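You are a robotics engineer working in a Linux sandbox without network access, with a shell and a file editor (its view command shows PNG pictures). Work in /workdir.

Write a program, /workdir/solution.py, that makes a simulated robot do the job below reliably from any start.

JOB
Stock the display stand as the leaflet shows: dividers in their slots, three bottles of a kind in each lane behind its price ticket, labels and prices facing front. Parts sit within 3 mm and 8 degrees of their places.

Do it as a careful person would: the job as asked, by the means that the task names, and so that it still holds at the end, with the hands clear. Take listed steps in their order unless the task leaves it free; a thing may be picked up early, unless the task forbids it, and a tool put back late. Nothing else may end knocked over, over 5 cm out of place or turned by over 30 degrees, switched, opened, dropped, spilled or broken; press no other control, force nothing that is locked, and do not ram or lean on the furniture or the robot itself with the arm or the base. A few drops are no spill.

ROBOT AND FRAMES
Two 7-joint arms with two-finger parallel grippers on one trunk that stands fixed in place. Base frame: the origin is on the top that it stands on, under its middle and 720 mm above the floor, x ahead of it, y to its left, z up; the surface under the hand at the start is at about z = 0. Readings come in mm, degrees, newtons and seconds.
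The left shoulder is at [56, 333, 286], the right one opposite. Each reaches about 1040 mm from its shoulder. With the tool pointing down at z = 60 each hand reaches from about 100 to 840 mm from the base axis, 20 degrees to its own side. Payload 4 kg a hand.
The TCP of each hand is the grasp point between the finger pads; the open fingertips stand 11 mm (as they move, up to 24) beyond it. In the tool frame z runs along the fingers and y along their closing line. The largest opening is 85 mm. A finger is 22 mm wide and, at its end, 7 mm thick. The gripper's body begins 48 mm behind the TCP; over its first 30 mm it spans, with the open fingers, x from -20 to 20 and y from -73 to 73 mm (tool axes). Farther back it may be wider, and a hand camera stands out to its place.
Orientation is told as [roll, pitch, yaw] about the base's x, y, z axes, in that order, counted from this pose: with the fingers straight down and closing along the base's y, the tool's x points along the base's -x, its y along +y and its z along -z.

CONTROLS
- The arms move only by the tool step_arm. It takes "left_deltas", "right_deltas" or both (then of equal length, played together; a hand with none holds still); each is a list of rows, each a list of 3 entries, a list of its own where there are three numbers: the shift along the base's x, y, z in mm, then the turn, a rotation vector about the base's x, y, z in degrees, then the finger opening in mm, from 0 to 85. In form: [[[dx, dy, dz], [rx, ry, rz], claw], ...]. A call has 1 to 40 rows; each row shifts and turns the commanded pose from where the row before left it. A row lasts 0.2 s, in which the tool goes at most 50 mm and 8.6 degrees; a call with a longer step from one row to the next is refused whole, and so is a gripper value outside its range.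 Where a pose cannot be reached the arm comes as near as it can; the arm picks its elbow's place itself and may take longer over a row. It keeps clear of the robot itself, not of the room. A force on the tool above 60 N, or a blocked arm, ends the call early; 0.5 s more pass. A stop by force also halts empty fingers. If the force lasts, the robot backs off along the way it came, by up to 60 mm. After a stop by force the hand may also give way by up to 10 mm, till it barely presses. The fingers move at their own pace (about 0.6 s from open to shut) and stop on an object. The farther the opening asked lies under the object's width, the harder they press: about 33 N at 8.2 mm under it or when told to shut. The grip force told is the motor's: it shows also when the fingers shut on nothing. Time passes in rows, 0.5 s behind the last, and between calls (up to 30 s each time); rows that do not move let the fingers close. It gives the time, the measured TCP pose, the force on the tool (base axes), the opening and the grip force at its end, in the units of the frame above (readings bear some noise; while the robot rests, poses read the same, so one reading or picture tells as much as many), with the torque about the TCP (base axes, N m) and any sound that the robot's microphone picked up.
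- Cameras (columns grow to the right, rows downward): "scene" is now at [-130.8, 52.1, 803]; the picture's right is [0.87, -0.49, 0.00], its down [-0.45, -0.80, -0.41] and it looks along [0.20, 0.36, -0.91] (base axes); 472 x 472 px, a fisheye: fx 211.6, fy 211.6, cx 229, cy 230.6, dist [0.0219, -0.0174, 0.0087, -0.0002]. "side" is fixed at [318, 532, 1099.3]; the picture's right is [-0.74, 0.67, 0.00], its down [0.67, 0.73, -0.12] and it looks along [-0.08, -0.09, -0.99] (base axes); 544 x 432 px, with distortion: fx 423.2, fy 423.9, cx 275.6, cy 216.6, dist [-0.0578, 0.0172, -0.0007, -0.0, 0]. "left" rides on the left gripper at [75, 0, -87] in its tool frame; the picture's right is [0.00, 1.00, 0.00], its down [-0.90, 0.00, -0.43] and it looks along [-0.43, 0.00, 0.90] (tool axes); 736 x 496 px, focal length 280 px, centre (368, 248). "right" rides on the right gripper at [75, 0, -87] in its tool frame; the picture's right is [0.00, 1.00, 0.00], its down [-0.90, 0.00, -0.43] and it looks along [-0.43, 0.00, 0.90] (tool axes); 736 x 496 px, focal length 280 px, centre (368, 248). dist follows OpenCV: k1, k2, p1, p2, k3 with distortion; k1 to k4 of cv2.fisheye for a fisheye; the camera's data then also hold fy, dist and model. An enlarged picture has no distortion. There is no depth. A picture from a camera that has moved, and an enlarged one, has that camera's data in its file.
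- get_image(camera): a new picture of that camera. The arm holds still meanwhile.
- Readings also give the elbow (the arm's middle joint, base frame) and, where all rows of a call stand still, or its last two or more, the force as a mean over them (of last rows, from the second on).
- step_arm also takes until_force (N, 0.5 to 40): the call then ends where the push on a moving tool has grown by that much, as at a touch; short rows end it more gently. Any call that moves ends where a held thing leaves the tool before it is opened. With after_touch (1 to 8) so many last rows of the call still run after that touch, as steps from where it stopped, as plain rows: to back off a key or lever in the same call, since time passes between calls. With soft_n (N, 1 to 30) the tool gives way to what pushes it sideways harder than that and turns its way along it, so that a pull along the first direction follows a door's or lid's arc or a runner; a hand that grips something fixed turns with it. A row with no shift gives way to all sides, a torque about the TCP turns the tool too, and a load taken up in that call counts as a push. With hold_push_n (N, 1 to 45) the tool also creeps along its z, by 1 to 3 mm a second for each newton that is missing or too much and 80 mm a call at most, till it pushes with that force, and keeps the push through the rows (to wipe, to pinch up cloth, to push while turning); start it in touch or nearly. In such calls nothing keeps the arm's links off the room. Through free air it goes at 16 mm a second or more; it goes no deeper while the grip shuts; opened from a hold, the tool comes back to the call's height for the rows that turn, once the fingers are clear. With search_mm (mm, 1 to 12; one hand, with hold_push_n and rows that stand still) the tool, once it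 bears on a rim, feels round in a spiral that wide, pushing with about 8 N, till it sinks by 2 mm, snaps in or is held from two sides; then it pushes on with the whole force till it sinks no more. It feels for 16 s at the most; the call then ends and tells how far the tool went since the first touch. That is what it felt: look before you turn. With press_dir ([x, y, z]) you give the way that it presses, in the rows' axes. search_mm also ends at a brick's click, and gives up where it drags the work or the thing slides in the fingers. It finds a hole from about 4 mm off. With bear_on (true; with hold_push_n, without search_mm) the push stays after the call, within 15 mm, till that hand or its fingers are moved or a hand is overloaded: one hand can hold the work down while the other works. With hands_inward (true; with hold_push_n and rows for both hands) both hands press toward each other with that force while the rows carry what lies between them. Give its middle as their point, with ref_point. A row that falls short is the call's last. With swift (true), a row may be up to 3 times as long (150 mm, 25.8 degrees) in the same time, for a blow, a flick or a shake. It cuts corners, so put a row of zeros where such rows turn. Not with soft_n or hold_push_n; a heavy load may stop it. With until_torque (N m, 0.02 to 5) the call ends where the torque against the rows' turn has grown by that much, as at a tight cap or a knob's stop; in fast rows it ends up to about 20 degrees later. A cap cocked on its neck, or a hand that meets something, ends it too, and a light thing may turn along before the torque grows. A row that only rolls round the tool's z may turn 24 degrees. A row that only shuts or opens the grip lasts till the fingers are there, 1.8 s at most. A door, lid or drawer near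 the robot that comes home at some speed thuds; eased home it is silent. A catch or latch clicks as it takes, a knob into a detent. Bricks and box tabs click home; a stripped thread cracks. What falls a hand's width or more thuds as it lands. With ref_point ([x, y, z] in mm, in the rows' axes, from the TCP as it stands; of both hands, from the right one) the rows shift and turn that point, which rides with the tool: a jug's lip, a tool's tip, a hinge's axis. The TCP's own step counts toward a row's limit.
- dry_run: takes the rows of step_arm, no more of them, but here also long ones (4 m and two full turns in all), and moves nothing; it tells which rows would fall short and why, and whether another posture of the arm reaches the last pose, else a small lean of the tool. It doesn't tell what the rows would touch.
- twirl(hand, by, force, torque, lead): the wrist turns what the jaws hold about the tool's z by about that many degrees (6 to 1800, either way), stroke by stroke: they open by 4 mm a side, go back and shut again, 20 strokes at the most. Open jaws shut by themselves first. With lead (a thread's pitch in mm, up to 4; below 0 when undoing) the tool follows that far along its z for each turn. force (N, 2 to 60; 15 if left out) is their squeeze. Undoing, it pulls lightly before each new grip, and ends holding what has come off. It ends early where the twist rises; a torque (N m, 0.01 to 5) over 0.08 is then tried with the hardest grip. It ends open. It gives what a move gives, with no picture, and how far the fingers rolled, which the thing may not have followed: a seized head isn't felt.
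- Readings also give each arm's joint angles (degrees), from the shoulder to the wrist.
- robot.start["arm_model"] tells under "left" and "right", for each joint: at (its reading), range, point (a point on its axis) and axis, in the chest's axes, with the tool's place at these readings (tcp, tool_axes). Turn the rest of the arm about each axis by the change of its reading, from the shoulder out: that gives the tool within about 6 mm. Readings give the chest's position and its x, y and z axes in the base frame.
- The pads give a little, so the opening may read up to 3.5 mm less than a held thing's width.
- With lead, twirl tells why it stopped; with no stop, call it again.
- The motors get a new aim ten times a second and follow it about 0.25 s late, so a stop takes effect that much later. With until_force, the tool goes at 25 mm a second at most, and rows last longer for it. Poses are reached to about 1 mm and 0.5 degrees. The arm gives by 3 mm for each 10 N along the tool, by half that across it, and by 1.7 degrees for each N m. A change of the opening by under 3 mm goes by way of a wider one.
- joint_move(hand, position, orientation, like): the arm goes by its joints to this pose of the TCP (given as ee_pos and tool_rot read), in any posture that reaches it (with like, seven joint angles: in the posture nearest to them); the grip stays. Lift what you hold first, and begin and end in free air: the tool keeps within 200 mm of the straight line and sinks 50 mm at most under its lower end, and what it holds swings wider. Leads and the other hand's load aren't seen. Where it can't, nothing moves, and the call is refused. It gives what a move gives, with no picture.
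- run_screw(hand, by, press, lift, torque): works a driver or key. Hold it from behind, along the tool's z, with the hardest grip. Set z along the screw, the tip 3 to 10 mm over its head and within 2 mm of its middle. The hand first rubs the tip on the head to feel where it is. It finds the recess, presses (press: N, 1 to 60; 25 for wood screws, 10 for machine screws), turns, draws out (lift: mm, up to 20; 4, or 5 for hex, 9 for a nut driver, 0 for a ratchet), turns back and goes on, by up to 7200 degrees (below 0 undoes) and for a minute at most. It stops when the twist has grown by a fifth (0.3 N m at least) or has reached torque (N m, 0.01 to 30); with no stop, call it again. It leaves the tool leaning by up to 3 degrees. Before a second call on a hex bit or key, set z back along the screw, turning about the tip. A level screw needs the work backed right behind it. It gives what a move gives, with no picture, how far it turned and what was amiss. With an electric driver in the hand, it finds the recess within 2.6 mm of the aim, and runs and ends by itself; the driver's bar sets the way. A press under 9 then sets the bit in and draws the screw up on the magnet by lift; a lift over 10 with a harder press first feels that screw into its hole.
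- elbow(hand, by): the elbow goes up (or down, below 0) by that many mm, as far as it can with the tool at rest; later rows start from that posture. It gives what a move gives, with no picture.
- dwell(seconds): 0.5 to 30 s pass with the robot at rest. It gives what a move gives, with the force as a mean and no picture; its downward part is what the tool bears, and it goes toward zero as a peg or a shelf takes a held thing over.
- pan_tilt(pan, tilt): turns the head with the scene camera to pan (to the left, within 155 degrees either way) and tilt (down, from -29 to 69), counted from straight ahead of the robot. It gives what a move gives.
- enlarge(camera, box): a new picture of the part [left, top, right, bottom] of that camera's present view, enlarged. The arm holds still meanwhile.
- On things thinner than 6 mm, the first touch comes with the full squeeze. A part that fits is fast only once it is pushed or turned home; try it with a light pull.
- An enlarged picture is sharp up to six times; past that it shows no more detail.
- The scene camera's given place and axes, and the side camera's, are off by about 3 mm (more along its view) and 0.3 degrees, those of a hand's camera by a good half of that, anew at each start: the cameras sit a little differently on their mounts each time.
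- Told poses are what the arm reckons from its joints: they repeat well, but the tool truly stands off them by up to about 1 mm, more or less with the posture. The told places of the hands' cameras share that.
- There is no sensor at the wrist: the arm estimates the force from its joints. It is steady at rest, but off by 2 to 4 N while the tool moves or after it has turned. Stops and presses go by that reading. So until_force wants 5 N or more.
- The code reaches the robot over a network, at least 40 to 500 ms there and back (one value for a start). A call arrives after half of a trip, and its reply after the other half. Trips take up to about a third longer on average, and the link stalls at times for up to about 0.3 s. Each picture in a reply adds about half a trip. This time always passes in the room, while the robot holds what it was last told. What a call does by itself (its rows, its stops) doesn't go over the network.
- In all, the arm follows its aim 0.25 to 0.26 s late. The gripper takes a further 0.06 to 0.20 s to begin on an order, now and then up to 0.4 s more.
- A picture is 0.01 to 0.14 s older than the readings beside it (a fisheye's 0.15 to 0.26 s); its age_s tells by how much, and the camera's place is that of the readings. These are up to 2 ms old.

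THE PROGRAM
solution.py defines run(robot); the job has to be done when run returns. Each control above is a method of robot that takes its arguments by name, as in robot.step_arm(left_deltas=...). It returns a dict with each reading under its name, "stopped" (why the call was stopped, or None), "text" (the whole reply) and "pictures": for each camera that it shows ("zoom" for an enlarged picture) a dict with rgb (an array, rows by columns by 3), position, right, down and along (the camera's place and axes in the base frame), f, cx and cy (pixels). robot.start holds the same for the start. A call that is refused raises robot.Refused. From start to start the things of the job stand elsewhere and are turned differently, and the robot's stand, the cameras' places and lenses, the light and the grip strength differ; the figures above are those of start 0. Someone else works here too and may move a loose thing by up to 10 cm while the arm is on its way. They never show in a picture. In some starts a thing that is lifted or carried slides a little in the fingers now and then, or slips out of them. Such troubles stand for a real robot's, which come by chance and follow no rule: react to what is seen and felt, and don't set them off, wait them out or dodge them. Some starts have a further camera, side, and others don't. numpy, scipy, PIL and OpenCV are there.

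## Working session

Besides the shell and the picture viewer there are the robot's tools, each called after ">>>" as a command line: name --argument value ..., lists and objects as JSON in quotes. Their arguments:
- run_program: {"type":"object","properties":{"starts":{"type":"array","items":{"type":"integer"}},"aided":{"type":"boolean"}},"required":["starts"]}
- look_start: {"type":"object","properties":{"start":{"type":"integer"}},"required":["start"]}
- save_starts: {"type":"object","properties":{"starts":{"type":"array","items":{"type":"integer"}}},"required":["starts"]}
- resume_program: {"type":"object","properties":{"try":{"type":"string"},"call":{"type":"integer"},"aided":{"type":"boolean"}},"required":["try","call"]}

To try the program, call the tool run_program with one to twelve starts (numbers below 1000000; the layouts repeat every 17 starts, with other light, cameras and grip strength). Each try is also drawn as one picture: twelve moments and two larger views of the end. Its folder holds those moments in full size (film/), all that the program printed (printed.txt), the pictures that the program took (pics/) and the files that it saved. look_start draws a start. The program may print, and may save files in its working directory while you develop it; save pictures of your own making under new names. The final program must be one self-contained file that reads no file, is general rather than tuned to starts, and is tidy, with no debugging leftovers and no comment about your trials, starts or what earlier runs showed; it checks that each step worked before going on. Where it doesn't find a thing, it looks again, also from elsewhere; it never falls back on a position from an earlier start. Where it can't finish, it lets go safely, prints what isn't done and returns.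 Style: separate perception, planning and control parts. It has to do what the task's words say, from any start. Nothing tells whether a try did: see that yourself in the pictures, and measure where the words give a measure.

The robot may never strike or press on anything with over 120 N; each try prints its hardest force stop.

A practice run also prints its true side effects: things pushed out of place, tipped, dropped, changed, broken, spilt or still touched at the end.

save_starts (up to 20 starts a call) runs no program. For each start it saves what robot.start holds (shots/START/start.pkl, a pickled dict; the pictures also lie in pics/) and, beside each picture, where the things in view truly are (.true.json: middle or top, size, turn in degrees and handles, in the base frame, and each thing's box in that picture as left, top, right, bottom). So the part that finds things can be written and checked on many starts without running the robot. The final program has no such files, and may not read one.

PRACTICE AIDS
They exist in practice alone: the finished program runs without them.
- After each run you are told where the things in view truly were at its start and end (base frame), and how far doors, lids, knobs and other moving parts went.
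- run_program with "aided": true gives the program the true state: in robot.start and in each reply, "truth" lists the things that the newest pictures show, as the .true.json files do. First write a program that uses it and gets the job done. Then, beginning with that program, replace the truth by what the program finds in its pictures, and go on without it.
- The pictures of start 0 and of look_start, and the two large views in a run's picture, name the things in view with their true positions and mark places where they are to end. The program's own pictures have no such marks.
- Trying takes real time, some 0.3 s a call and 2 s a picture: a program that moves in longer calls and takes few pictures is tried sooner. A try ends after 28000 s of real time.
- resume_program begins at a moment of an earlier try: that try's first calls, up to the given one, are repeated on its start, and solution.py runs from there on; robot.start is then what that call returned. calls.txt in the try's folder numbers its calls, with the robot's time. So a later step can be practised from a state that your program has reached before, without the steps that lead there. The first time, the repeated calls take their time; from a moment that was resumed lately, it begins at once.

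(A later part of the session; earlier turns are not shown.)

```bash
cd /workdir && wc -l src/*.py && cat build.sh ed.py
```

```text
    16 src/00_head.py
    79 src/10_geometry.py
   163 src/12_solids.py
    22 src/14_gripper.py
   150 src/16_parts.py
   239 src/20_view.py
    53 src/22_label.py
    98 src/24_spot.py
   525 src/26_scene.py
    96 src/30_kinematics.py
   152 src/32_grasps.py
   185 src/34_planner.py
   116 src/40_control.py
   238 src/42_hands.py
   188 src/50_job.py
  2320 total
#!/bin/bash
cat /workdir/src/*.py "$@" > /workdir/solution.py; python3 -m py_compile /workdir/solution.py
def sub(f,a,b):
    f=glob.glob('/workdir/src/'+f+'*')[0] if f[0].isdigit() else f
    s=open(f).read(); assert a in s,(f,a); open(f,'w').write(s.replace(a,b))
def between(f,a,b,new):
    f=glob.glob('/workdir/src/'+f+'*')[0] if f[0].isdigit() else f
    s=open(f).read(); i=s.index(a); j=s.index(b,i); open(f,'w').write(s[:i]+new+s[j:])
import glob
```

```bash
cd /workdir && cat src/00_head.py src/10_geometry.py src/12_solids.py src/14_gripper.py src/16_parts.py
```

```text
"""Stocks the supplement display stand: dividers, price tickets, then the bottles row by row.

Lengths are in mm and angles in degrees. Poses are 4 x 4 matrices in the robot's base frame.
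The file has five parts: geometry, perception, planning, control and the job itself.
"""
import collections
import copy
import functools
import itertools
from dataclasses import dataclass

import cv2
import numpy as np
from scipy import ndimage, optimize
from scipy.spatial.transform import Rotation

# ======================================================================================
# Geometry: poses and the shapes of the things
# ======================================================================================

X, Y, Z = np.eye(3)
TOOL_DOWN = np.diag([-1.0, 1.0, -1.0, 1.0])


def shift(x=0.0, y=0.0, z=0.0):
    pose = np.eye(4)
    pose[:3, 3] = x, y, z
    return pose


def turn(rotation_vector):
    pose = np.eye(4)
    pose[:3, :3] = cv2.Rodrigues(np.radians(np.asarray(rotation_vector, float)))[0]
    return pose


def upright(x, y, z, yaw):
    return shift(x, y, z) @ turn(Z * yaw)


def inverse(pose):
    return np.linalg.inv(pose)


def moved(pose, points):
    return np.asarray(points, float) @ pose[:3, :3].T + pose[:3, 3]


def moved_by_each(poses, points):
    return points @ poses[:, :3, :3].transpose(0, 2, 1) + poses[:, None, :3, 3]


def raised(pose, height):
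    return shift(z=max(0.0, height - pose[2, 3])) @ pose


def turn_between(first, second):
    """Rotation vector, in base axes, that takes the first pose's axes to the second's."""
    return Rotation.from_matrix(second[:3, :3] @ first[:3, :3].T).as_rotvec(degrees=True)


def gap(first, second):
    return float(np.linalg.norm(first[:3, 3] - second[:3, 3]))


def unit(vectors):
    return vectors / (np.linalg.norm(vectors, axis=-1, keepdims=True) + 1e-12)


def dot(first, second):
    return (first * second).sum(-1)


def heading(vector):
    return np.degrees(np.arctan2(vector[..., 1], vector[..., 0]))


def angle_between(first, second):
    return np.degrees(np.arccos(np.clip(dot(unit(first), unit(second)), -1, 1)))


def angle_about(axis, first, second):
    """Signed angle from the first vector to the second, seen along a unit axis."""
    along = dot(first, second) - dot(first, axis) * dot(second, axis)
    return np.degrees(np.arctan2(dot(np.cross(first, second), axis), along))


def grid(xs, ys, zs):
    return np.stack(np.meshgrid(xs, ys, zs, indexing="ij"), -1).reshape(-1, 3).astype(float)


def wrapped(angle, period=360):
    return (angle + period / 2) % period - period / 2


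class Prism:
    """A convex solid: an anticlockwise outline in the xy plane of a pose, drawn out along its z."""

    def __init__(self, outline, low, high, pose=np.eye(4)):
        self.outline, self.low, self.high, self.pose = np.array(outline, float), low, high, pose
        sides = np.roll(self.outline, -1, axis=0) - self.outline
        normals = unit(np.column_stack([sides[:, 1], -sides[:, 0], np.zeros(len(sides))]))
        self.normals = np.vstack([normals, Z, -Z]) @ pose[:3, :3].T
        self.offsets = np.r_[dot(normals[:, :2], self.outline), high, -low] + self.normals @ pose[:3, 3]
        self.ends = [moved(pose, np.column_stack([self.outline, np.full(len(sides), z)])) for z in (low, high)]
        self.corners = np.vstack(self.ends)
        self.middle = self.corners.mean(0)
        self.radius = np.linalg.norm(self.corners - self.middle, axis=1).max()

    def at(self, pose):
        return Prism(self.outline, self.low, self.high, pose @ self.pose)

    def distance(self, points):
        """A lower bound of the distance to the solid; below 0 inside it."""
        return (points @ self.normals.T - self.offsets).max(-1)

    def hides(self, eye, points, margin=0.0):
        """Whether the solid, grown by a margin, stands between the eye and each point."""
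        room = self.offsets + margin - self.normals @ eye
        rate = (points - eye) @ self.normals.T + 1e-9
        enter = np.where(rate < 0, room / rate, 0).max(-1)
        leave = np.where(rate > 0, room / rate, 1).min(-1)
        return np.maximum(enter, 0) < np.minimum(leave, 1)

    def outline_points(self):
        return np.vstack([self.ends[0] + share * (self.ends[1] - self.ends[0]) for share in np.linspace(0, 1, 12)])

    def edge_points(self, spacing):
        """Points along all edges, and the edges' directions there."""
        lines = list(zip(*self.ends))
        for end in self.ends:
            lines += zip(end, np.roll(end, -1, axis=0))
        return points_along(lines, spacing)


def points_along(lines, spacing):
    points, directions = [], []
    for start, stop in np.asarray(lines, float):
        count = int(np.linalg.norm(stop - start) / spacing + 1.37)
        points.append(start + np.outer((np.arange(count) + 0.5) / count, stop - start))
        directions.append(np.tile(unit(stop - start), (count, 1)))
    return np.vstack(points), np.vstack(directions)


def block(xs, ys, zs):
    return Prism([(xs[0], ys[0]), (xs[1], ys[0]), (xs[1], ys[1]), (xs[0], ys[1])], *zs)


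def cylinder(radius, low, high):
    angles = np.linspace(0, 2 * np.pi, 20, endpoint=False)
    return Prism(radius * np.column_stack([np.cos(angles), np.sin(angles)]), low, high)


def along_x(outline_yz, xs):
    return Prism(outline_yz, *xs, turn(unit(X + Y + Z) * 120))


def along_y(outline_xz, ys):
    return Prism(outline_xz, -ys[1], -ys[0], turn(X * 90))


def bevelled(start, stop, low, high, bevel, at_start=True, at_stop=True):
    """The outline of a rectangle whose upper corners are cut off by a bevel (width, depth)."""
    width, depth = bevel
    last = [(stop, high - depth), (stop - width, high)] if at_stop else [(stop, high)]
    first = [(start + width, high), (start, high - depth)] if at_start else [(start, high)]
    return [(start, low), (stop, low)] + last + first


def hidden(solids, eye, points, margin=0.0):
    """Whether any of the solids stands between the eye and each point."""
    result, rays = np.zeros(len(points), bool), unit(points - eye)
    for solid in solids:
        towards = solid.middle - eye
        near = towards @ towards - (rays @ towards) ** 2 < (solid.radius + 3) ** 2
        if near.any():
            result[near] |= solid.hides(eye, points[near], margin)
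    return result


class Shape:
    """A rigid thing made of prisms, with the edges that a camera can see of it."""

    def __init__(self, solids, spacing=3.0, lowest_edge=-np.inf):
        self.solids = solids
        self.corners = np.vstack([solid.corners for solid in solids])
        edges = []
        for solid in solids:
            points, directions = solid.edge_points(spacing)
            free = points[:, 2] > lowest_edge
            for other in solids:
                free &= (other is solid) | (other.distance(points) > 0.2)
            edges.append(np.hstack([points, directions])[free])
        self._edges = np.vstack(edges)

    def edges(self, eye):
        """Rows of point and direction for the edges in sight of an eye, all in the thing's frame."""
        return self._edges[~hidden(self.solids, eye, self._edges[:, :3], -0.03)]

    def at(self, pose):
        return [solid.at(pose) for solid in self.solids]

    def skin(self):
        """Points all over the thing."""
        return np.vstack([self.corners] + [solid.edge_points(15)[0] for solid in self.solids])

    def core(self):
        """Points well inside the thing."""
        return self._within_box(grid(np.linspace(0.2, 0.8, 9), (0.2, 0.8), (0.2, 0.5, 0.8)))

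    def extent(self):
        """Points all through the box round the thing."""
        return self._within_box(grid(np.linspace(0, 1, 7), np.linspace(0, 1, 4), (0.2, 1)))

    def _within_box(self, shares):
        return self.corners.min(0) + np.ptp(self.corners, axis=0) * shares


class BottleShape(Shape):
    """A round bottle: its edges are rings, and outlines that depend on where the eye is."""

    def __init__(self, radius, label, shoulder, cap_radius, cap):
        self.radius, self.label, self.cap_radius, self.cap, self.height = radius, label, cap_radius, cap, cap[1]
        super().__init__([cylinder(radius, 0, shoulder), cylinder(cap_radius, shoulder, self.height)], spacing=200)
        angles = np.linspace(0, 2 * np.pi, 90, endpoint=False)
        outward = np.column_stack([np.cos(angles), np.sin(angles), 0 * angles])
        rings = [(cap_radius, self.height), (radius, label[0]), (radius, label[1])]
        self._edges = np.vstack([np.hstack([r * outward + z * Z, np.cross(Z, outward)]) for r, z in rings])

    def edges(self, eye):
        edges, lines = [super().edges(eye)], []
        for radius, heights in ((self.radius, self.label), (self.cap_radius, self.cap)):
            if np.hypot(*eye[:2]) > radius + 3:
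                aside = np.degrees(np.arccos(radius / np.hypot(*eye[:2])))
                ends = [(radius, 0, z) for z in heights]
                lines += [moved(turn(Z * (heading(eye) + angle)), ends) for angle in (-aside, aside)]
        if lines:
            edges.append(np.hstack(points_along(lines, 1.5)))
        return np.vstack(edges)


class PlateShape(Shape):
    """A thin plate standing in its xz plane. Its edges are rounded, so only its outline is sharp."""

    def __init__(self, length, thickness, height, rounding):
        self.length, self.thickness, self.height = length, thickness, height
        outline = bevelled(-thickness / 2, thickness / 2, 0, height, (rounding, rounding))
        super().__init__([along_x(outline, (-length / 2, length / 2))], spacing=1.0)

    def edges(self, eye):
        edges = super().edges(eye)
        return edges[self.solids[0].distance(edges[:, :3] + 0.2 * unit(edges[:, :3] - eye)) > 0]


TABLE = block((-2000, 2000), (-2000, 2000), (-50, 0))
MAST = block((-150, 35), (-40, 40), (0, 900))
CAMERA = np.array([75.0, 0.0, -87.0])
WIDE_OPEN = 85.0


def fingertip(opening):
    """How far the fingertips stand beyond the TCP: the fingers swing forward as they shut."""
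    return np.sqrt(57.5**2 - (opening / 2 - 5.7) ** 2) - 33.1


def gripper_solids(opening):
    """The palm, finger links and fingers in the tool frame."""
    half, tip = opening / 2, fingertip(opening)
    knuckle = -63.5 - 24 * opening / 85
    finger = [(half, tip), (half, tip - 38), (half + 16, tip - 38), (half + 13, tip - 14), (half + 7.5, tip)]
    links = np.float32([(half + 3, tip - 38), (half + 16, tip - 38), (half + 31, tip - 48), (half + 2, tip - 48),
                        (8, -75), (62 + opening / 14, knuckle + 3), (62 + opening / 14, knuckle - 6), (30, -92)])
    side = [along_x(finger, (-11, 11)), along_x(cv2.convexHull(links)[:, 0], (-18, 18))]
    return [block((-31, 31), (-42, 42), (-92, -64))] + side + [solid.at(turn(Z * 180)) for solid in side]


# The stand's frame: x to the right and y to the back as a customer sees it, z up from the table.
# A part's frame has its origin under its middle, and the stand's axes once it is in its place.
STAND_FLOOR = 14.0
STAND_MIDDLE = 3.5
SLOTS = (-102.0, -34.0, 34.0, 102.0)
LANES = (-68.0, 0.0, 68.0)
CHANNEL = -95.95
HOLDER_FLOOR = 8.0


def stand_shape():
    def between(centres, half_gap, top):
        xs = [-116] + [x + side * half_gap for x in centres for side in (-1, 1)] + [116]
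        return [bevelled(a, b, STAND_FLOOR, top, (1.5, 1.5), a > -116, b < 116) for a, b in zip(xs[::2], xs[1::2])]

    across = (-116, 116)
    solids = [block(across, (-101.5, 101.5), (0, STAND_FLOOR)), block(across, (98.7, 101.5), (STAND_FLOOR, 74)),
              along_x(bevelled(-101.5, -97.5, STAND_FLOOR, 23.2, (1.5, 1.5), at_start=False), across),
              along_x(bevelled(-94.4, -91.7, STAND_FLOOR, 23.2, (1.25, 1.5), at_stop=False), across)]
    solids += [along_y(outline, ys) for outline in between(SLOTS, 2.4, 32.2) for ys in ((-91.7, -82.8), (89.4, 98.7))]
    solids += [along_y(outline, (-97.5, -94.4)) for outline in between(LANES, 30.75, 23.2)]
    return Shape(solids, spacing=2.0, lowest_edge=0.5)


STAND = stand_shape()


DIVIDER = PlateShape(189.0, 4.0, 44.0, 0.6)
TICKET = PlateShape(60.0, 2.2, 42.0, 0.3)


# A paint is a list of the colours that a surface shows in light and in shade, as shares of white.
WHITE = ((1.0, 1.0, 1.0), (1.25, 1.25, 1.25))
PALE = tuple((light * (1 - cool), light, light * (1 + cool)) for light in (0.6, 0.8, 1.1) for cool in (0, 0.06))
ORANGE = ((0.85, 0.53, 0.28), (0.98, 0.74, 0.58), (0.5, 0.35, 0.17))
SLATE = ((0.12, 0.13, 0.13), (0.2, 0.22, 0.24), (0.33, 0.37, 0.43))
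YELLOW = ((0.5, 0.5, 0.12), (1.0, 0.98, 0.25))
RED = ((0.3, 0.17, 0.12), (0.58, 0.3, 0.23))
PURPLE = ((0.23, 0.16, 0.26), (0.45, 0.3, 0.58))
TEAL = ((0.17, 0.26, 0.25), (0.17, 0.35, 0.36), (0.2, 0.55, 0.58))
WOOD = ((0.63, 0.5, 0.37), (0.42, 0.32, 0.23))
SILVER = ((0.4, 0.45, 0.44), (0.8, 0.82, 0.82))
FLOOR_LIGHTNESS = 0.9


@dataclass(eq=False)
class Product:
    """A kind of bottle. The print on its label is a list of patches: from and to in degrees round
    the bottle from its front, from and to in height, and how much lighter than the label's ground."""
    name: str
    bottle: BottleShape
    pitch: float
    ticket_paint: tuple
    cap_paint: tuple
    label_paint: tuple
    print: list


IRON = Product("iron", BottleShape(26.0, (3.2, 77.0), 83, 23.0, (90, 113.0)), 53.7, RED, WHITE, RED, [
    (-27.5, 27.5, 49.5, 71.8, 1), (-16, 16, 54, 64, 0.7), (-27, 27, 37.3, 44.5, 0.55), (-45, 45, 26, 33.3, 0.5),
    (-27.5, 27.5, 18, 22, 0.25), (-32, 32, 6.8, 11.7, 0.45), (-63.5, -56, 0, 80, 0.4), (56, 63.5, 0, 80, 0.4),
    (-176, -69, 18, 46.5, 0.08), (84, 176, 7, 46.5, 0.08), (-177, -117.5, 6.5, 16.5, 1), (-174, -121, 9.5, 13.7, 0.7),
    (133.5, 178.5, 6.5, 27.5, 1), (137, 175, 11, 25.8, 0.65)])
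LUTEIN = Product("lutein", BottleShape(25.5, (5.6, 68.1), 74, 20.6, (84, 101.0)), 52.7, PURPLE, ORANGE, SILVER, [
    (-29, 30, 53.3, 63, -0.75), (-42, 42, 43.3, 49.5, -0.35), (-39, 40, 36.4, 38.7, -0.8), (-32, 33, 33.2, 35.2, -0.8),
    (-25, 26, 30, 31.7, -0.8), (-18, 19, 26.8, 28.3, -0.8), (-11, 12, 23.7, 25, -0.8), (-24, 24, 16, 19.8, -0.2),
    (-27, 28, 8.8, 13, -0.45), (-176, -138, 30.5, 58.5, -0.13), (-133, -74, 31, 58.5, -0.15), (85, 127, 21, 58.5, -0.13),
    (134, 176, 42, 58.5, -0.13), (-177, -118, 20.5, 28.5, 0.2), (-174, -120, 22.7, 26.6, -0.35),
    (133.5, 178.5, 20.5, 40.3, 0.25), (137, 175, 25, 38.7, -0.45)])
FISH_OIL = Product("fish oil", BottleShape(27.3, (9.1, 58.7), 66, 19.7, (80, 94.0)), 56.6, TEAL, WHITE, TEAL, [
    (-39, 39, 47, 53, 0.45), (-40, 40, 35.5, 42, 0.5), (-25, 28, 20.3, 24, 0.25),
    *[(middle - 8.5, middle + 8.5, 26.7, 31.3, 0.7) for middle in (-41, -20.5, 0, 20.5, 41)],
    (-176, -72, 22, 53.5, -0.06), (85, 176, 16, 53.5, -0.06), (-25, 26, 12, 16, -0.1),
    (-176.5, -118, 14, 20.5, 1), (-174, -120, 15.3, 19.3, 0.65), (133.5, 178.5, 14, 34.7, 1), (137, 175, 18.6, 33, 0.45)])
PRODUCTS = (IRON, LUTEIN, FISH_OIL)


@dataclass(eq=False)
class Part:
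    """A divider, ticket or bottle, or the place of one. clarity tells how well a bottle's label was read."""
    shape: Shape
    product: Product
    pose: np.ndarray
    clarity: float = 0.0

    @property
    def is_bottle(self):
        return isinstance(self.shape, BottleShape)

    @property
    def name(self):
        return f"{self.product.name} {'bottle' if self.is_bottle else 'ticket'}" if self.product else "divider"

    @property
    def middle(self):
        return moved(self.pose, Z * self.shape.height / 2)

    @property
    def solids(self):
        return self.shape.at(self.pose)

    @property
    def tilt(self):
        return angle_between(self.pose[:3, 2], Z)

    @property
    def stands(self):
        return self.tilt < 2.5

    @property
    def twins(self):
        """The upright poses in which the part looks the same."""
        return [self.pose, self.pose @ turn(Z * 180)] if self.shape is DIVIDER else [self.pose]

    def at(self, pose):
        return Part(self.shape, self.product, pose, self.clarity)

    def flipped(self, axis):
        """The part's pose after half a turn about one of its axes through its middle."""
        return self.pose @ shift(z=self.shape.height / 2) @ turn(axis * 180) @ shift(z=-self.shape.height / 2)

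    def is_like(self, other):
        return self.shape is other.shape and self.product is other.product

    def overlaps(self, other):
        points = moved(inverse(other.pose) @ self.pose, self.shape.core)
        return min(solid.distance(points).min() for solid in other.shape.solids) < (0 if self.is_bottle or other.is_bottle else 5)

    def miss(self, place):
        """How many mm and degrees the part is off a place."""
        angle = min(np.linalg.norm(turn_between(self.pose, pose)) for pose in place.twins)
        return np.linalg.norm(self.middle - place.middle), angle


def lying(shape, up=Y):
    """The pose of a part that lies on the table over the origin, with the side toward one of its directions up."""
    if isinstance(shape, BottleShape):
        return shift(z=shape.radius) @ turn(X * 90) @ upright(0, 0, -shape.height / 2, 90 - heading(up))
    return shift(z=shape.thickness / 2) @ turn(X * np.copysign(90, up[1])) @ shift(z=-shape.height / 2)


def leaflet_places(products):
    """The parts' places in the stand's frame, in the leaflet's order, for the lanes' products."""
    lanes = list(zip(LANES, products))
    return ([Part(DIVIDER, None, upright(x, STAND_MIDDLE, STAND_FLOOR, 90)) for x in SLOTS]
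            + [Part(TICKET, product, shift(x, CHANNEL, STAND_FLOOR)) for x, product in lanes]
            + [Part(product.bottle, product, shift(x, STAND_MIDDLE + row * product.pitch, STAND_FLOOR))
               for row in (1, 0, -1) for x, product in lanes])
```

```bash
cd /workdir && cat src/20_view.py src/22_label.py src/24_spot.py
```

```text
# ======================================================================================
# Perception: finding the things in pictures and measuring their poses
# ======================================================================================

@dataclass
class Calibration:
    """A hand camera's offset on its mount, in tool axes, and the colour that it gives to white."""
    mount: np.ndarray
    white: np.ndarray


def tones(shares):
    """Lightness, redness and blueness of colours given as shares of white."""
    return np.log(np.maximum(shares, 0) + 0.04) @ np.float32([[1 / 3, 1, 0], [1 / 3, -1, -1], [1 / 3, 0, 1]])


def likeness(seen, paint):
    """How well tones match a paint, from 0 to 1. Strong and dark colours vary more than pale ones."""
    best = 0
    for tone in tones(np.float32(paint)):
        hue_range = 0.05 + 0.25 * np.hypot(*tone[1:]) + 0.02 * tone[0] ** 2
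        miss = (seen - tone) / np.float32([0.22 - 0.1 * tone[0], hue_range, hue_range])
        best = np.maximum(best, np.exp(-0.5 * dot(miss, miss)))
    return best


def shaded(paint):
    """A paint as it may also look in shade and, if it is dark, in deep shade or in the light off wood."""
    lights = [1, 0.6] + ([0.3, (1.15, 1, 0.8)] if np.max(paint) < 0.5 else [])
    return np.vstack([np.multiply(paint, light) for light in lights])


class View:
    """A picture from a hand camera, with the camera's pose and the hand that stands in its way."""

    def __init__(self, picture, tool, opening, calibration):
        self.rgb = picture["rgb"].astype(np.float32)
        self.size = np.array(self.rgb.shape[1::-1])
        self.focal, self.centre = picture["f"], np.array([picture["cx"], picture["cy"]]) - 0.5
        self.told = shift(*picture["position"])
        self.told[:3, :3] = np.column_stack([picture["right"], picture["down"], picture["along"]])
        self.tool, self.opening = tool, opening
        self.hand = [solid.at(tool) for solid in gripper_solids(opening)]
        self.calibrate(calibration)

    def calibrate(self, calibration):
        self.pose = self.tool @ calibration.mount @ inverse(self.tool) @ self.told
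        self.eye, self.white = self.pose[:3, 3], np.float32(calibration.white)

    def carried(self, motion):
        """The same picture, as if the whole hand had stood elsewhere by a small motion."""
        view = copy.copy(self)
        view.pose, view.eye = motion @ self.pose, moved(motion, self.eye)
        view.hand = [solid.at(motion) for solid in self.hand]
        return view

    def project(self, points):
        local = (points - self.eye) @ self.pose[:3, :3]
        return self.centre + self.focal * local[..., :2] / np.maximum(local[..., 2:], 1.0)

    def colours_at(self, pixels):
        flat = pixels.reshape(-1, pixels.shape[-2], 2).astype(np.float32)
        colours = cv2.remap(self.rgb, flat, None, cv2.INTER_CUBIC, borderMode=cv2.BORDER_REPLICATE)
        return colours.reshape(*pixels.shape[:-1], 3)

    def colours(self, points):
        return self.colours_at(self.project(points))

    def tones(self, points=None):
        """The tones at some points, or those of the whole picture."""
        return tones((cv2.GaussianBlur(self.rgb, (3, 3), 0.7) if points is None else self.colours(points)) / self.white)

    def look_up(self, chart, points):
        """What a chart of the picture's size holds at each point; 0 outside of it."""
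        pixels = self.project(points.reshape(-1, 3)).astype(np.float32)
        values = [cv2.remap(chart, pixels[None, first:first + 30000], None, cv2.INTER_NEAREST)[0]
                  for first in range(0, len(pixels), 30000)]
        return np.concatenate(values).reshape(points.shape[:-1] + chart.shape[2:])

    def covered(self, solids, border=2):
        """A chart of the pixels on which some solids are seen."""
        chart = np.zeros(self.rgb.shape[:2], np.uint8)
        for solid in solids:
            points = solid.outline_points[(solid.outline_points - self.eye) @ self.pose[:3, 2] > 8]
            if len(points):
                cv2.fillConvexPoly(chart, cv2.convexHull(self.project(points).astype(np.int32)), 1)
        return cv2.dilate(chart, np.ones((2 * border + 1,) * 2)) > 0

    def shows(self, points, others=(), border=3):
        pixels = self.project(points)
        shown = ((pixels > border) & (pixels < self.size - 1 - border)).all(-1)
        shown[shown] = ~hidden([*self.hand, *others], self.eye, points[shown], 1.5)
        return shown


class EdgeMatch:
    """The edges of a shape at a supposed pose, and the contrast across each of them in one picture."""

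    STEP = 0.5

    def __init__(self, view, shape, pose, others, window, most=1500):
        edges = shape.edges(moved(inverse(pose), view.eye))
        edges = edges[view.shows(moved(pose, edges[:, :3]), others)]
        edges = edges[np.linspace(0, len(edges) - 1, min(len(edges), most)).astype(int)]
        self.view, self.points, self.count = view, edges[:, :3], len(edges)
        self.scale = view.focal / np.linalg.norm(moved(pose, self.points) - view.eye, axis=1)
        self.pixels = view.project(moved(pose, self.points))
        tangents = view.project(moved(pose, self.points + 0.1 * edges[:, 3:])) - self.pixels
        self.lengths = np.minimum(np.linalg.norm(tangents, axis=1) / (0.1 * self.scale), 1)
        self.normals = unit(tangents) @ [[0, 1], [-1, 0]]
        self.steps = int(max(window * self.scale.max(initial=0), 2) / self.STEP) + 2
        self.contrast = np.zeros((self.count, 2 * self.steps + 1))
        if self.count:
            offsets = np.arange(-self.steps - 1, self.steps + 2) * self.STEP
            lines = self.pixels[:, None] + offsets[:, None] * self.normals[:, None]
            colours = np.mean([view.colours_at(lines + k * unit(tangents)[:, None]) for k in range(-2, 3)], axis=0)
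            self.contrast = np.linalg.norm(colours[:, 2:] - colours[:, :-2], axis=-1)

    def offsets(self, pose):
        """How many pixels each edge moves across itself when the shape takes another pose."""
        return dot(self.view.project(moved(pose, self.points)) - self.pixels, self.normals)

    def appeal(self, blur):
        """How much like an edge the picture is at each step across each edge, widened by blur mm."""
        excess = np.maximum(self.contrast - 2, 0)
        appeal = self.lengths[:, None] * excess / (excess + 15)
        width = blur * self.scale.mean() / self.STEP
        appeal = ndimage.maximum_filter1d(appeal, 2 * int(width / 2) + 1, axis=1)
        return ndimage.gaussian_filter1d(appeal, width / 2 + 0.01, axis=1)

    def nearest(self, window):
        """The offset of the likeliest picture edge within window mm of each edge, and its weight."""
        before, here, after = self.contrast[:, :-2], self.contrast[:, 1:-1], self.contrast[:, 2:]
        offsets = np.arange(1 - self.steps, self.steps) * self.STEP
        nearness = np.maximum(1 - (offsets / np.maximum(window * self.scale, 1.6)[:, None]) ** 2, 0)
        merit = ((here >= before) & (here > after)) * np.sqrt(here) * nearness
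        best = np.arange(self.count), merit.argmax(1)
        peak = 0.5 * (after - before)[best] / np.maximum((2 * here - before - after)[best], 1e-6)
        weights = (merit[best] > 0) * np.clip((here[best] - 3) / 8, 0, 1) * self.lengths
        return offsets[best[1]] + np.clip(peak, -1, 1) * self.STEP, weights


class EdgeFit:
    """Fits the numbers that place a shape, so that its edges lie on those of some pictures.

    place(numbers) gives the shape's pose for each view; spread is how far each number may be from 0.
    """

    def __init__(self, shape, views, place, spread, others=()):
        self.shape, self.views, self.place, self.others = shape, views, place, others
        self.spread = np.array(spread, float)
        self.numbers = np.zeros(len(spread))
        self.support, self.count = 0.0, 0

    def _match(self, window, most=1500):
        """The matches, and how many pixels their edges move for each unit of each number."""
        matches = [EdgeMatch(view, self.shape, pose, self.others, window, most)
                   for view, pose in zip(self.views, self.place(self.numbers))]
        nudged = [self.place(self.numbers + nudge) for nudge in 0.001 * np.eye(len(self.numbers))]
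        rates = [np.array([match.offsets(poses[i]) for poses in nudged]).T / 0.001 for i, match in enumerate(matches)]
        return matches, rates

    def search(self, window, tries=1500):
        """Tries many numbers at once, and narrows in on those that put the most edges on contrast."""
        matches = [pair for pair in zip(*self._match(window, 400)) if pair[0].count]
        if not matches:
            return self
        random = np.random.default_rng(0)
        millimetres = np.vstack([rates / match.scale[:, None] for match, rates in matches])
        stiffness = millimetres.T @ millimetres / len(millimetres)
        trials = random.normal(size=(tries, len(self.spread))) * self.spread
        for blur in np.geomspace(window / 8, 0.12, 7):
            scores = -0.002 * (((self.numbers + trials) / self.spread) ** 2).sum(1) * len(millimetres)
            for match, rates in matches:
                steps = np.clip(np.rint(trials @ rates.T / match.STEP).astype(int) + match.steps, 0, 2 * match.steps)
                scores += match.appeal(blur)[np.arange(match.count), steps].sum(1)
            best = trials[np.argsort(-scores)[:30]]
            scatter = np.linalg.inv(stiffness / (0.7 * blur) ** 2 + np.diag(4 / self.spread**2))
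            trials = np.vstack([best, best.repeat(20, 0) + random.multivariate_normal(0 * self.spread, scatter, 600)])
        self.numbers = self.numbers + best[0]
        return self

    def refine(self, windows=(1.0, 0.6, 0.5)):
        """Least squares on the nearest edges. Afterwards support is the share of edges that were met."""
        for window in windows:
            matches, rates = self._match(window)
            rates = np.vstack(rates)
            misses, weights = np.hstack([match.nearest(window) for match in matches])
            slack = np.maximum(0.35 * window * np.hstack([match.scale for match in matches]), 0.6)
            step = np.zeros(len(self.numbers))
            for _ in range(4):
                trust = 0.5 * weights / (1 + ((misses - rates @ step) / slack) ** 2) ** 2
                certainty = rates.T @ (rates * trust[:, None]) + np.diag(self.spread**-2)
                step = np.linalg.solve(certainty, rates.T @ (trust * misses) - self.numbers / self.spread**2)
            self.numbers = self.numbers + step
        self.count = sum(match.lengths.sum() for match in matches)
        self.support = weights[abs(misses - rates @ step) < 1.5 * slack].sum() / max(self.count, 10)
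        self.doubt = np.sqrt(np.diag(np.linalg.inv(certainty)))
        return self

    @property
    def pose(self):
        return self.place(self.numbers)[0]


def nudge(numbers):
    return shift(*numbers[:3]) @ turn(numbers[3:])


def fit_pose(shape, views, guess, spread, window, others=()):
    """Fits a pose near a guess; spread holds three shifts and three turns in the thing's own axes."""
    def place(numbers):
        return [guess @ nudge(numbers)] * len(views)
    return EdgeFit(shape, views, place, spread, others).search(window).refine()


def find_mount(views, stand):
    """The camera's offset on its mount, from views of the stand with the hand turned differently.

    Returns the offset in tool axes and the disagreement, in mm, that is left between the views.
    """
    seen = [fit_pose(STAND, [view], stand, (3.5, 3.5, 3.5, 0.25, 0.25, 0.6), 12).pose for view in views]
    seen = [fit_pose(STAND, [view], pose, (1, 1, 1, 0.2, 0.2, 0.2), 4).pose for view, pose in zip(views, seen)]
    in_camera = [view.told @ inverse(view.pose) @ pose for view, pose in zip(views, seen)]
    marks = np.array([(x, y, 30) for x in (-116, 116) for y in (-100, 100)])
    spread = np.array([2.5, 2.5, 4, 0.2, 0.2, 0.2, 10, 10, 0.2, 0.1, 0.1, 5])

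    def mount(numbers):
        return shift(*CAMERA) @ nudge(numbers[:6]) @ shift(*-CAMERA)

    def errors(numbers):
        expected = moved(stand @ nudge(numbers[6:]), marks)
        return np.ravel([moved(view.tool @ mount(numbers) @ inverse(view.tool) @ pose, marks) - expected
                         for view, pose in zip(views, in_camera)])

    numbers = optimize.least_squares(lambda n: np.r_[errors(n) / 0.3, n / spread], np.zeros(12)).x
    return mount(numbers), abs(errors(numbers)).max()


CLEAR = 4.5


def label_print(product, angles, heights):
    """The label's print, unrolled, with a row for each height and a column for each angle."""
    def share(values, start, stop):
        return np.clip(np.minimum(values - start, stop - values) / (values[1] - values[0]) + 0.5, 0, 1)

    picture = np.zeros((len(heights), len(angles)))
    for left, right, low, high, lightness in product.print:
        picture += np.outer(share(heights, low, high), share(angles, left, right)) * (lightness - picture)
    return picture


def lines_in(pictures, weights):
    """Unrolled pictures as unit vectors, without shading and gloss, which change only slowly from row to row."""
    def smoothed(blur):
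        return (ndimage.gaussian_filter(pictures * weights, (0, blur, 1), mode="constant")[:, weights > 0]
                / ndimage.gaussian_filter(weights, (blur, 1), mode="constant")[weights > 0])

    return unit((smoothed(0.5) - smoothed(3.5)) * weights[weights > 0])


def read_label(bottle, views, others=()):
    """How far the label is turned from the front of the bottle's pose, and how clear that is (CLEAR is enough)."""
    angles = np.arange(-180.0, 180, 2)
    heights = np.arange(bottle.shape.label[0] + 3, bottle.shape.label[1] - 2.5, 1.5)
    printed, evidence = label_print(bottle.product, angles, heights), np.zeros(len(angles))
    for view in views:
        eye = moved(inverse(bottle.pose), view.eye)
        columns = np.argmin(abs(wrapped(angles - heading(eye) - 90))) + np.arange(-35, 36)
        around, up = np.meshgrid(np.radians(angles.take(columns, mode="wrap")), heights)
        outward = np.stack([np.sin(around), -np.cos(around), 0 * up], -1)
        points = bottle.shape.radius * outward + up[..., None] * Z
        seen = dot(outward, unit((eye - points) * [1, 1, 0])) > 0.35
        seen[seen] = view.shows(moved(bottle.pose, points[seen]), others)
        if seen.sum() < 300:
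            continue
        facing, scale = seen * dot(outward, unit(eye - points)), view.focal / np.linalg.norm(eye - points[seen].mean(0))
        blur = 0.55 / (scale * facing[seen].mean()), 0.9 / scale
        blurred = ndimage.gaussian_filter(printed, blur, mode=("nearest", "wrap"))
        turned = np.array([blurred.take(columns - int(angle / 2), axis=1, mode="wrap") for angle in angles])
        colours = np.array([view.colours(moved(bottle.pose, points + rise * Z)) for rise in (-2, -1, 0, 1, 2)])
        lightness = np.log((colours @ [0.45, 0.4, 0.15]).clip(0) + 25)
        match = (lines_in(turned, facing) @ lines_in(lightness, facing).T).max(1).clip(0, 0.97)
        evidence -= np.sqrt(min(facing.sum() * scale**2, 1500) / 2) * np.log(1 - match**2)
    best = np.argmax(evidence)
    before, here, after = evidence[[best - 1, best, (best + 1) % len(angles)]]
    rival = evidence[abs(wrapped(angles - angles[best])) > 20].max()
    angle = angles[best] + np.clip((after - before) / max(2 * here - before - after, 1e-9), -1, 1)
    return angle, here - rival


# Ranges of x and y: where the things are laid out, and where one that has rolled away is still sought.
WORK_AREA = ((20, 660), (-800, 900))
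REACHED_AREA = ((-80, 800), (-1000, 1000))


class Face:
    """A flat patch of paint by which a thing is spotted, in the xy plane of a pose.

    Its form is a "rectangle", a "disc", or a "band", of which only the two sides along x count.
    """

    def __init__(self, paint, pose, size, form="rectangle"):
        self.paint, self.pose, self.half = paint, pose, np.array([*size, 0]) / 2
        angles = np.linspace(0, 2 * np.pi, 12, endpoint=False)
        ring, sides = np.column_stack([np.cos(angles), np.sin(angles), 0 * angles]), grid(np.linspace(-0.9, 0.9, 6), (-1, 1), [0])
        rim, self.outward = {"rectangle": (np.clip(1.5 * ring, -1, 1), np.rint(0.9 * ring)),
                             "disc": (ring, ring), "band": (sides, sides * Y)}[form]
        self.rim = self.half * rim

    def probes(self, margin):
        """Points just inside the rim, and their partners just outside."""
        inner = self.rim - min(margin, self.half[1]) * self.outward
        return moved(self.pose, np.vstack([inner, self.rim + margin * self.outward]))


class Spotter:
    """Finds poses at which a thing's faces show their paint, and end, where they should in all views."""

    def __init__(self, views, known=()):
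        self.views = views
        self.tones = [view.tones() for view in views]
        self.open = [~view.covered(view.hand, 6) & ~view.covered(known, 1) for view in views]
        self.random = np.random.default_rng(0)

    def spot(self, faces, postures, freedom, area=WORK_AREA):
        """The best poses and their scores from 0 to 1, best first.

        postures are poses of the thing above the origin; freedom scales its shifts and turns in base axes.
        """
        charts = [[np.dstack([(1 + likeness(seen, face.paint)) * free, seen]) for seen, free in zip(self.tones, self.open)]
                  for face in faces]
        poses = np.vstack([self._seeds(faces[0], charts[0], posture, area, 30000 // len(postures)) for posture in postures])
        poses, scores = self._thinned(poses, self._scores(faces, charts, poses, 6))
        size = faces[0].half.max()
        for step in np.geomspace(0.25 * size, 1, 8 * np.count_nonzero(freedom)):
            trials = self._varied(poses, faces[0], step * np.multiply(freedom, [1, 1, 1] + 3 * [50 / size]))
            scores = self._scores(faces, charts, trials.reshape(-1, 4, 4), min(2 + step, 8)).reshape(len(poses), -1)
            poses, scores = self._thinned(trials[np.arange(len(poses)), scores.argmax(1)], scores.max(1))
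        return list(zip(poses, scores))

    @staticmethod
    def _thinned(poses, scores):
        """The best poses in order, but only a few in each small square of the table."""
        kept, counts = [], collections.Counter()
        for index in np.argsort(-scores):
            square = poses[index, 0, 3] // 12, poses[index, 1, 3] // 12
            counts[square] += 1
            if counts[square] <= 3 and len(kept) < 400:
                kept.append(index)
        return poses[kept], scores[kept]

    def _seeds(self, face, charts, posture, area, count):
        """Poses, turned at random, that put the face's middle where many views show its paint."""
        middle = (posture @ face.pose)[:3, 3]
        points = grid(np.arange(*area[0], 5), np.arange(*area[1], 5), [middle[2]])
        values = np.array([view.look_up(chart, points)[:, 0] for view, chart in zip(self.views, charts)])
        votes = (np.maximum(values - 1, 0).sum(0) / ((values > 0).sum(0) + 1.5)) ** 4 + 1e-12
        poses = np.tile(np.eye(4), (count, 1, 1))
        poses[:, :3, :3] = Rotation.from_rotvec(np.outer(self.random.uniform(0, 2 * np.pi, count), Z)).as_matrix()
        poses[:, :3, 3] = self.random.choice(points, count, p=votes / votes.sum())
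        return poses @ shift(*-middle) @ posture

    def _varied(self, poses, face, spread, count=5):
        """For each pose, itself and some others that are shifted and turned about the face's middle."""
        changes = self.random.normal(size=(len(poses), count, 6)) * self.random.random((len(poses), count, 6)) * spread
        changes[:, 0] = 0
        turns = Rotation.from_rotvec(changes[..., 3:].reshape(-1, 3), degrees=True).as_matrix()
        trials = (poses @ face.pose)[:, None].repeat(count, 1)
        trials[..., :3, :3] = turns.reshape(-1, count, 3, 3) @ trials[..., :3, :3]
        trials[..., :3, 3] += changes[..., :3]
        return trials @ inverse(face.pose)

    def _scores(self, faces, charts, poses, margin):
        scores = []
        for face, face_charts in zip(faces, charts):
            points = moved_by_each(poses, face.probes(margin))
            placed, merit, weight = poses @ face.pose, 0, 3
            for view, chart in zip(self.views, face_charts):
                inner, outer = np.split(view.look_up(chart, points), 2, axis=1)
                seen = (inner[..., 0] > 0) & (outer[..., 0] > 0)
                contrast = (inner - outer) ** 2 @ np.float32([0, 15, 60, 60])
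                facing = abs(dot(placed[:, :3, 2], unit(view.eye - placed[:, :3, 3])))
                merit = merit + facing * (seen * (inner[..., 0] - 1) * (contrast + 0.1) / (contrast + 1)).sum(1)
                weight = weight + facing * seen.sum(1)
            scores.append(merit / weight)
        return np.prod(scores, axis=0) ** (1 / len(faces))
```

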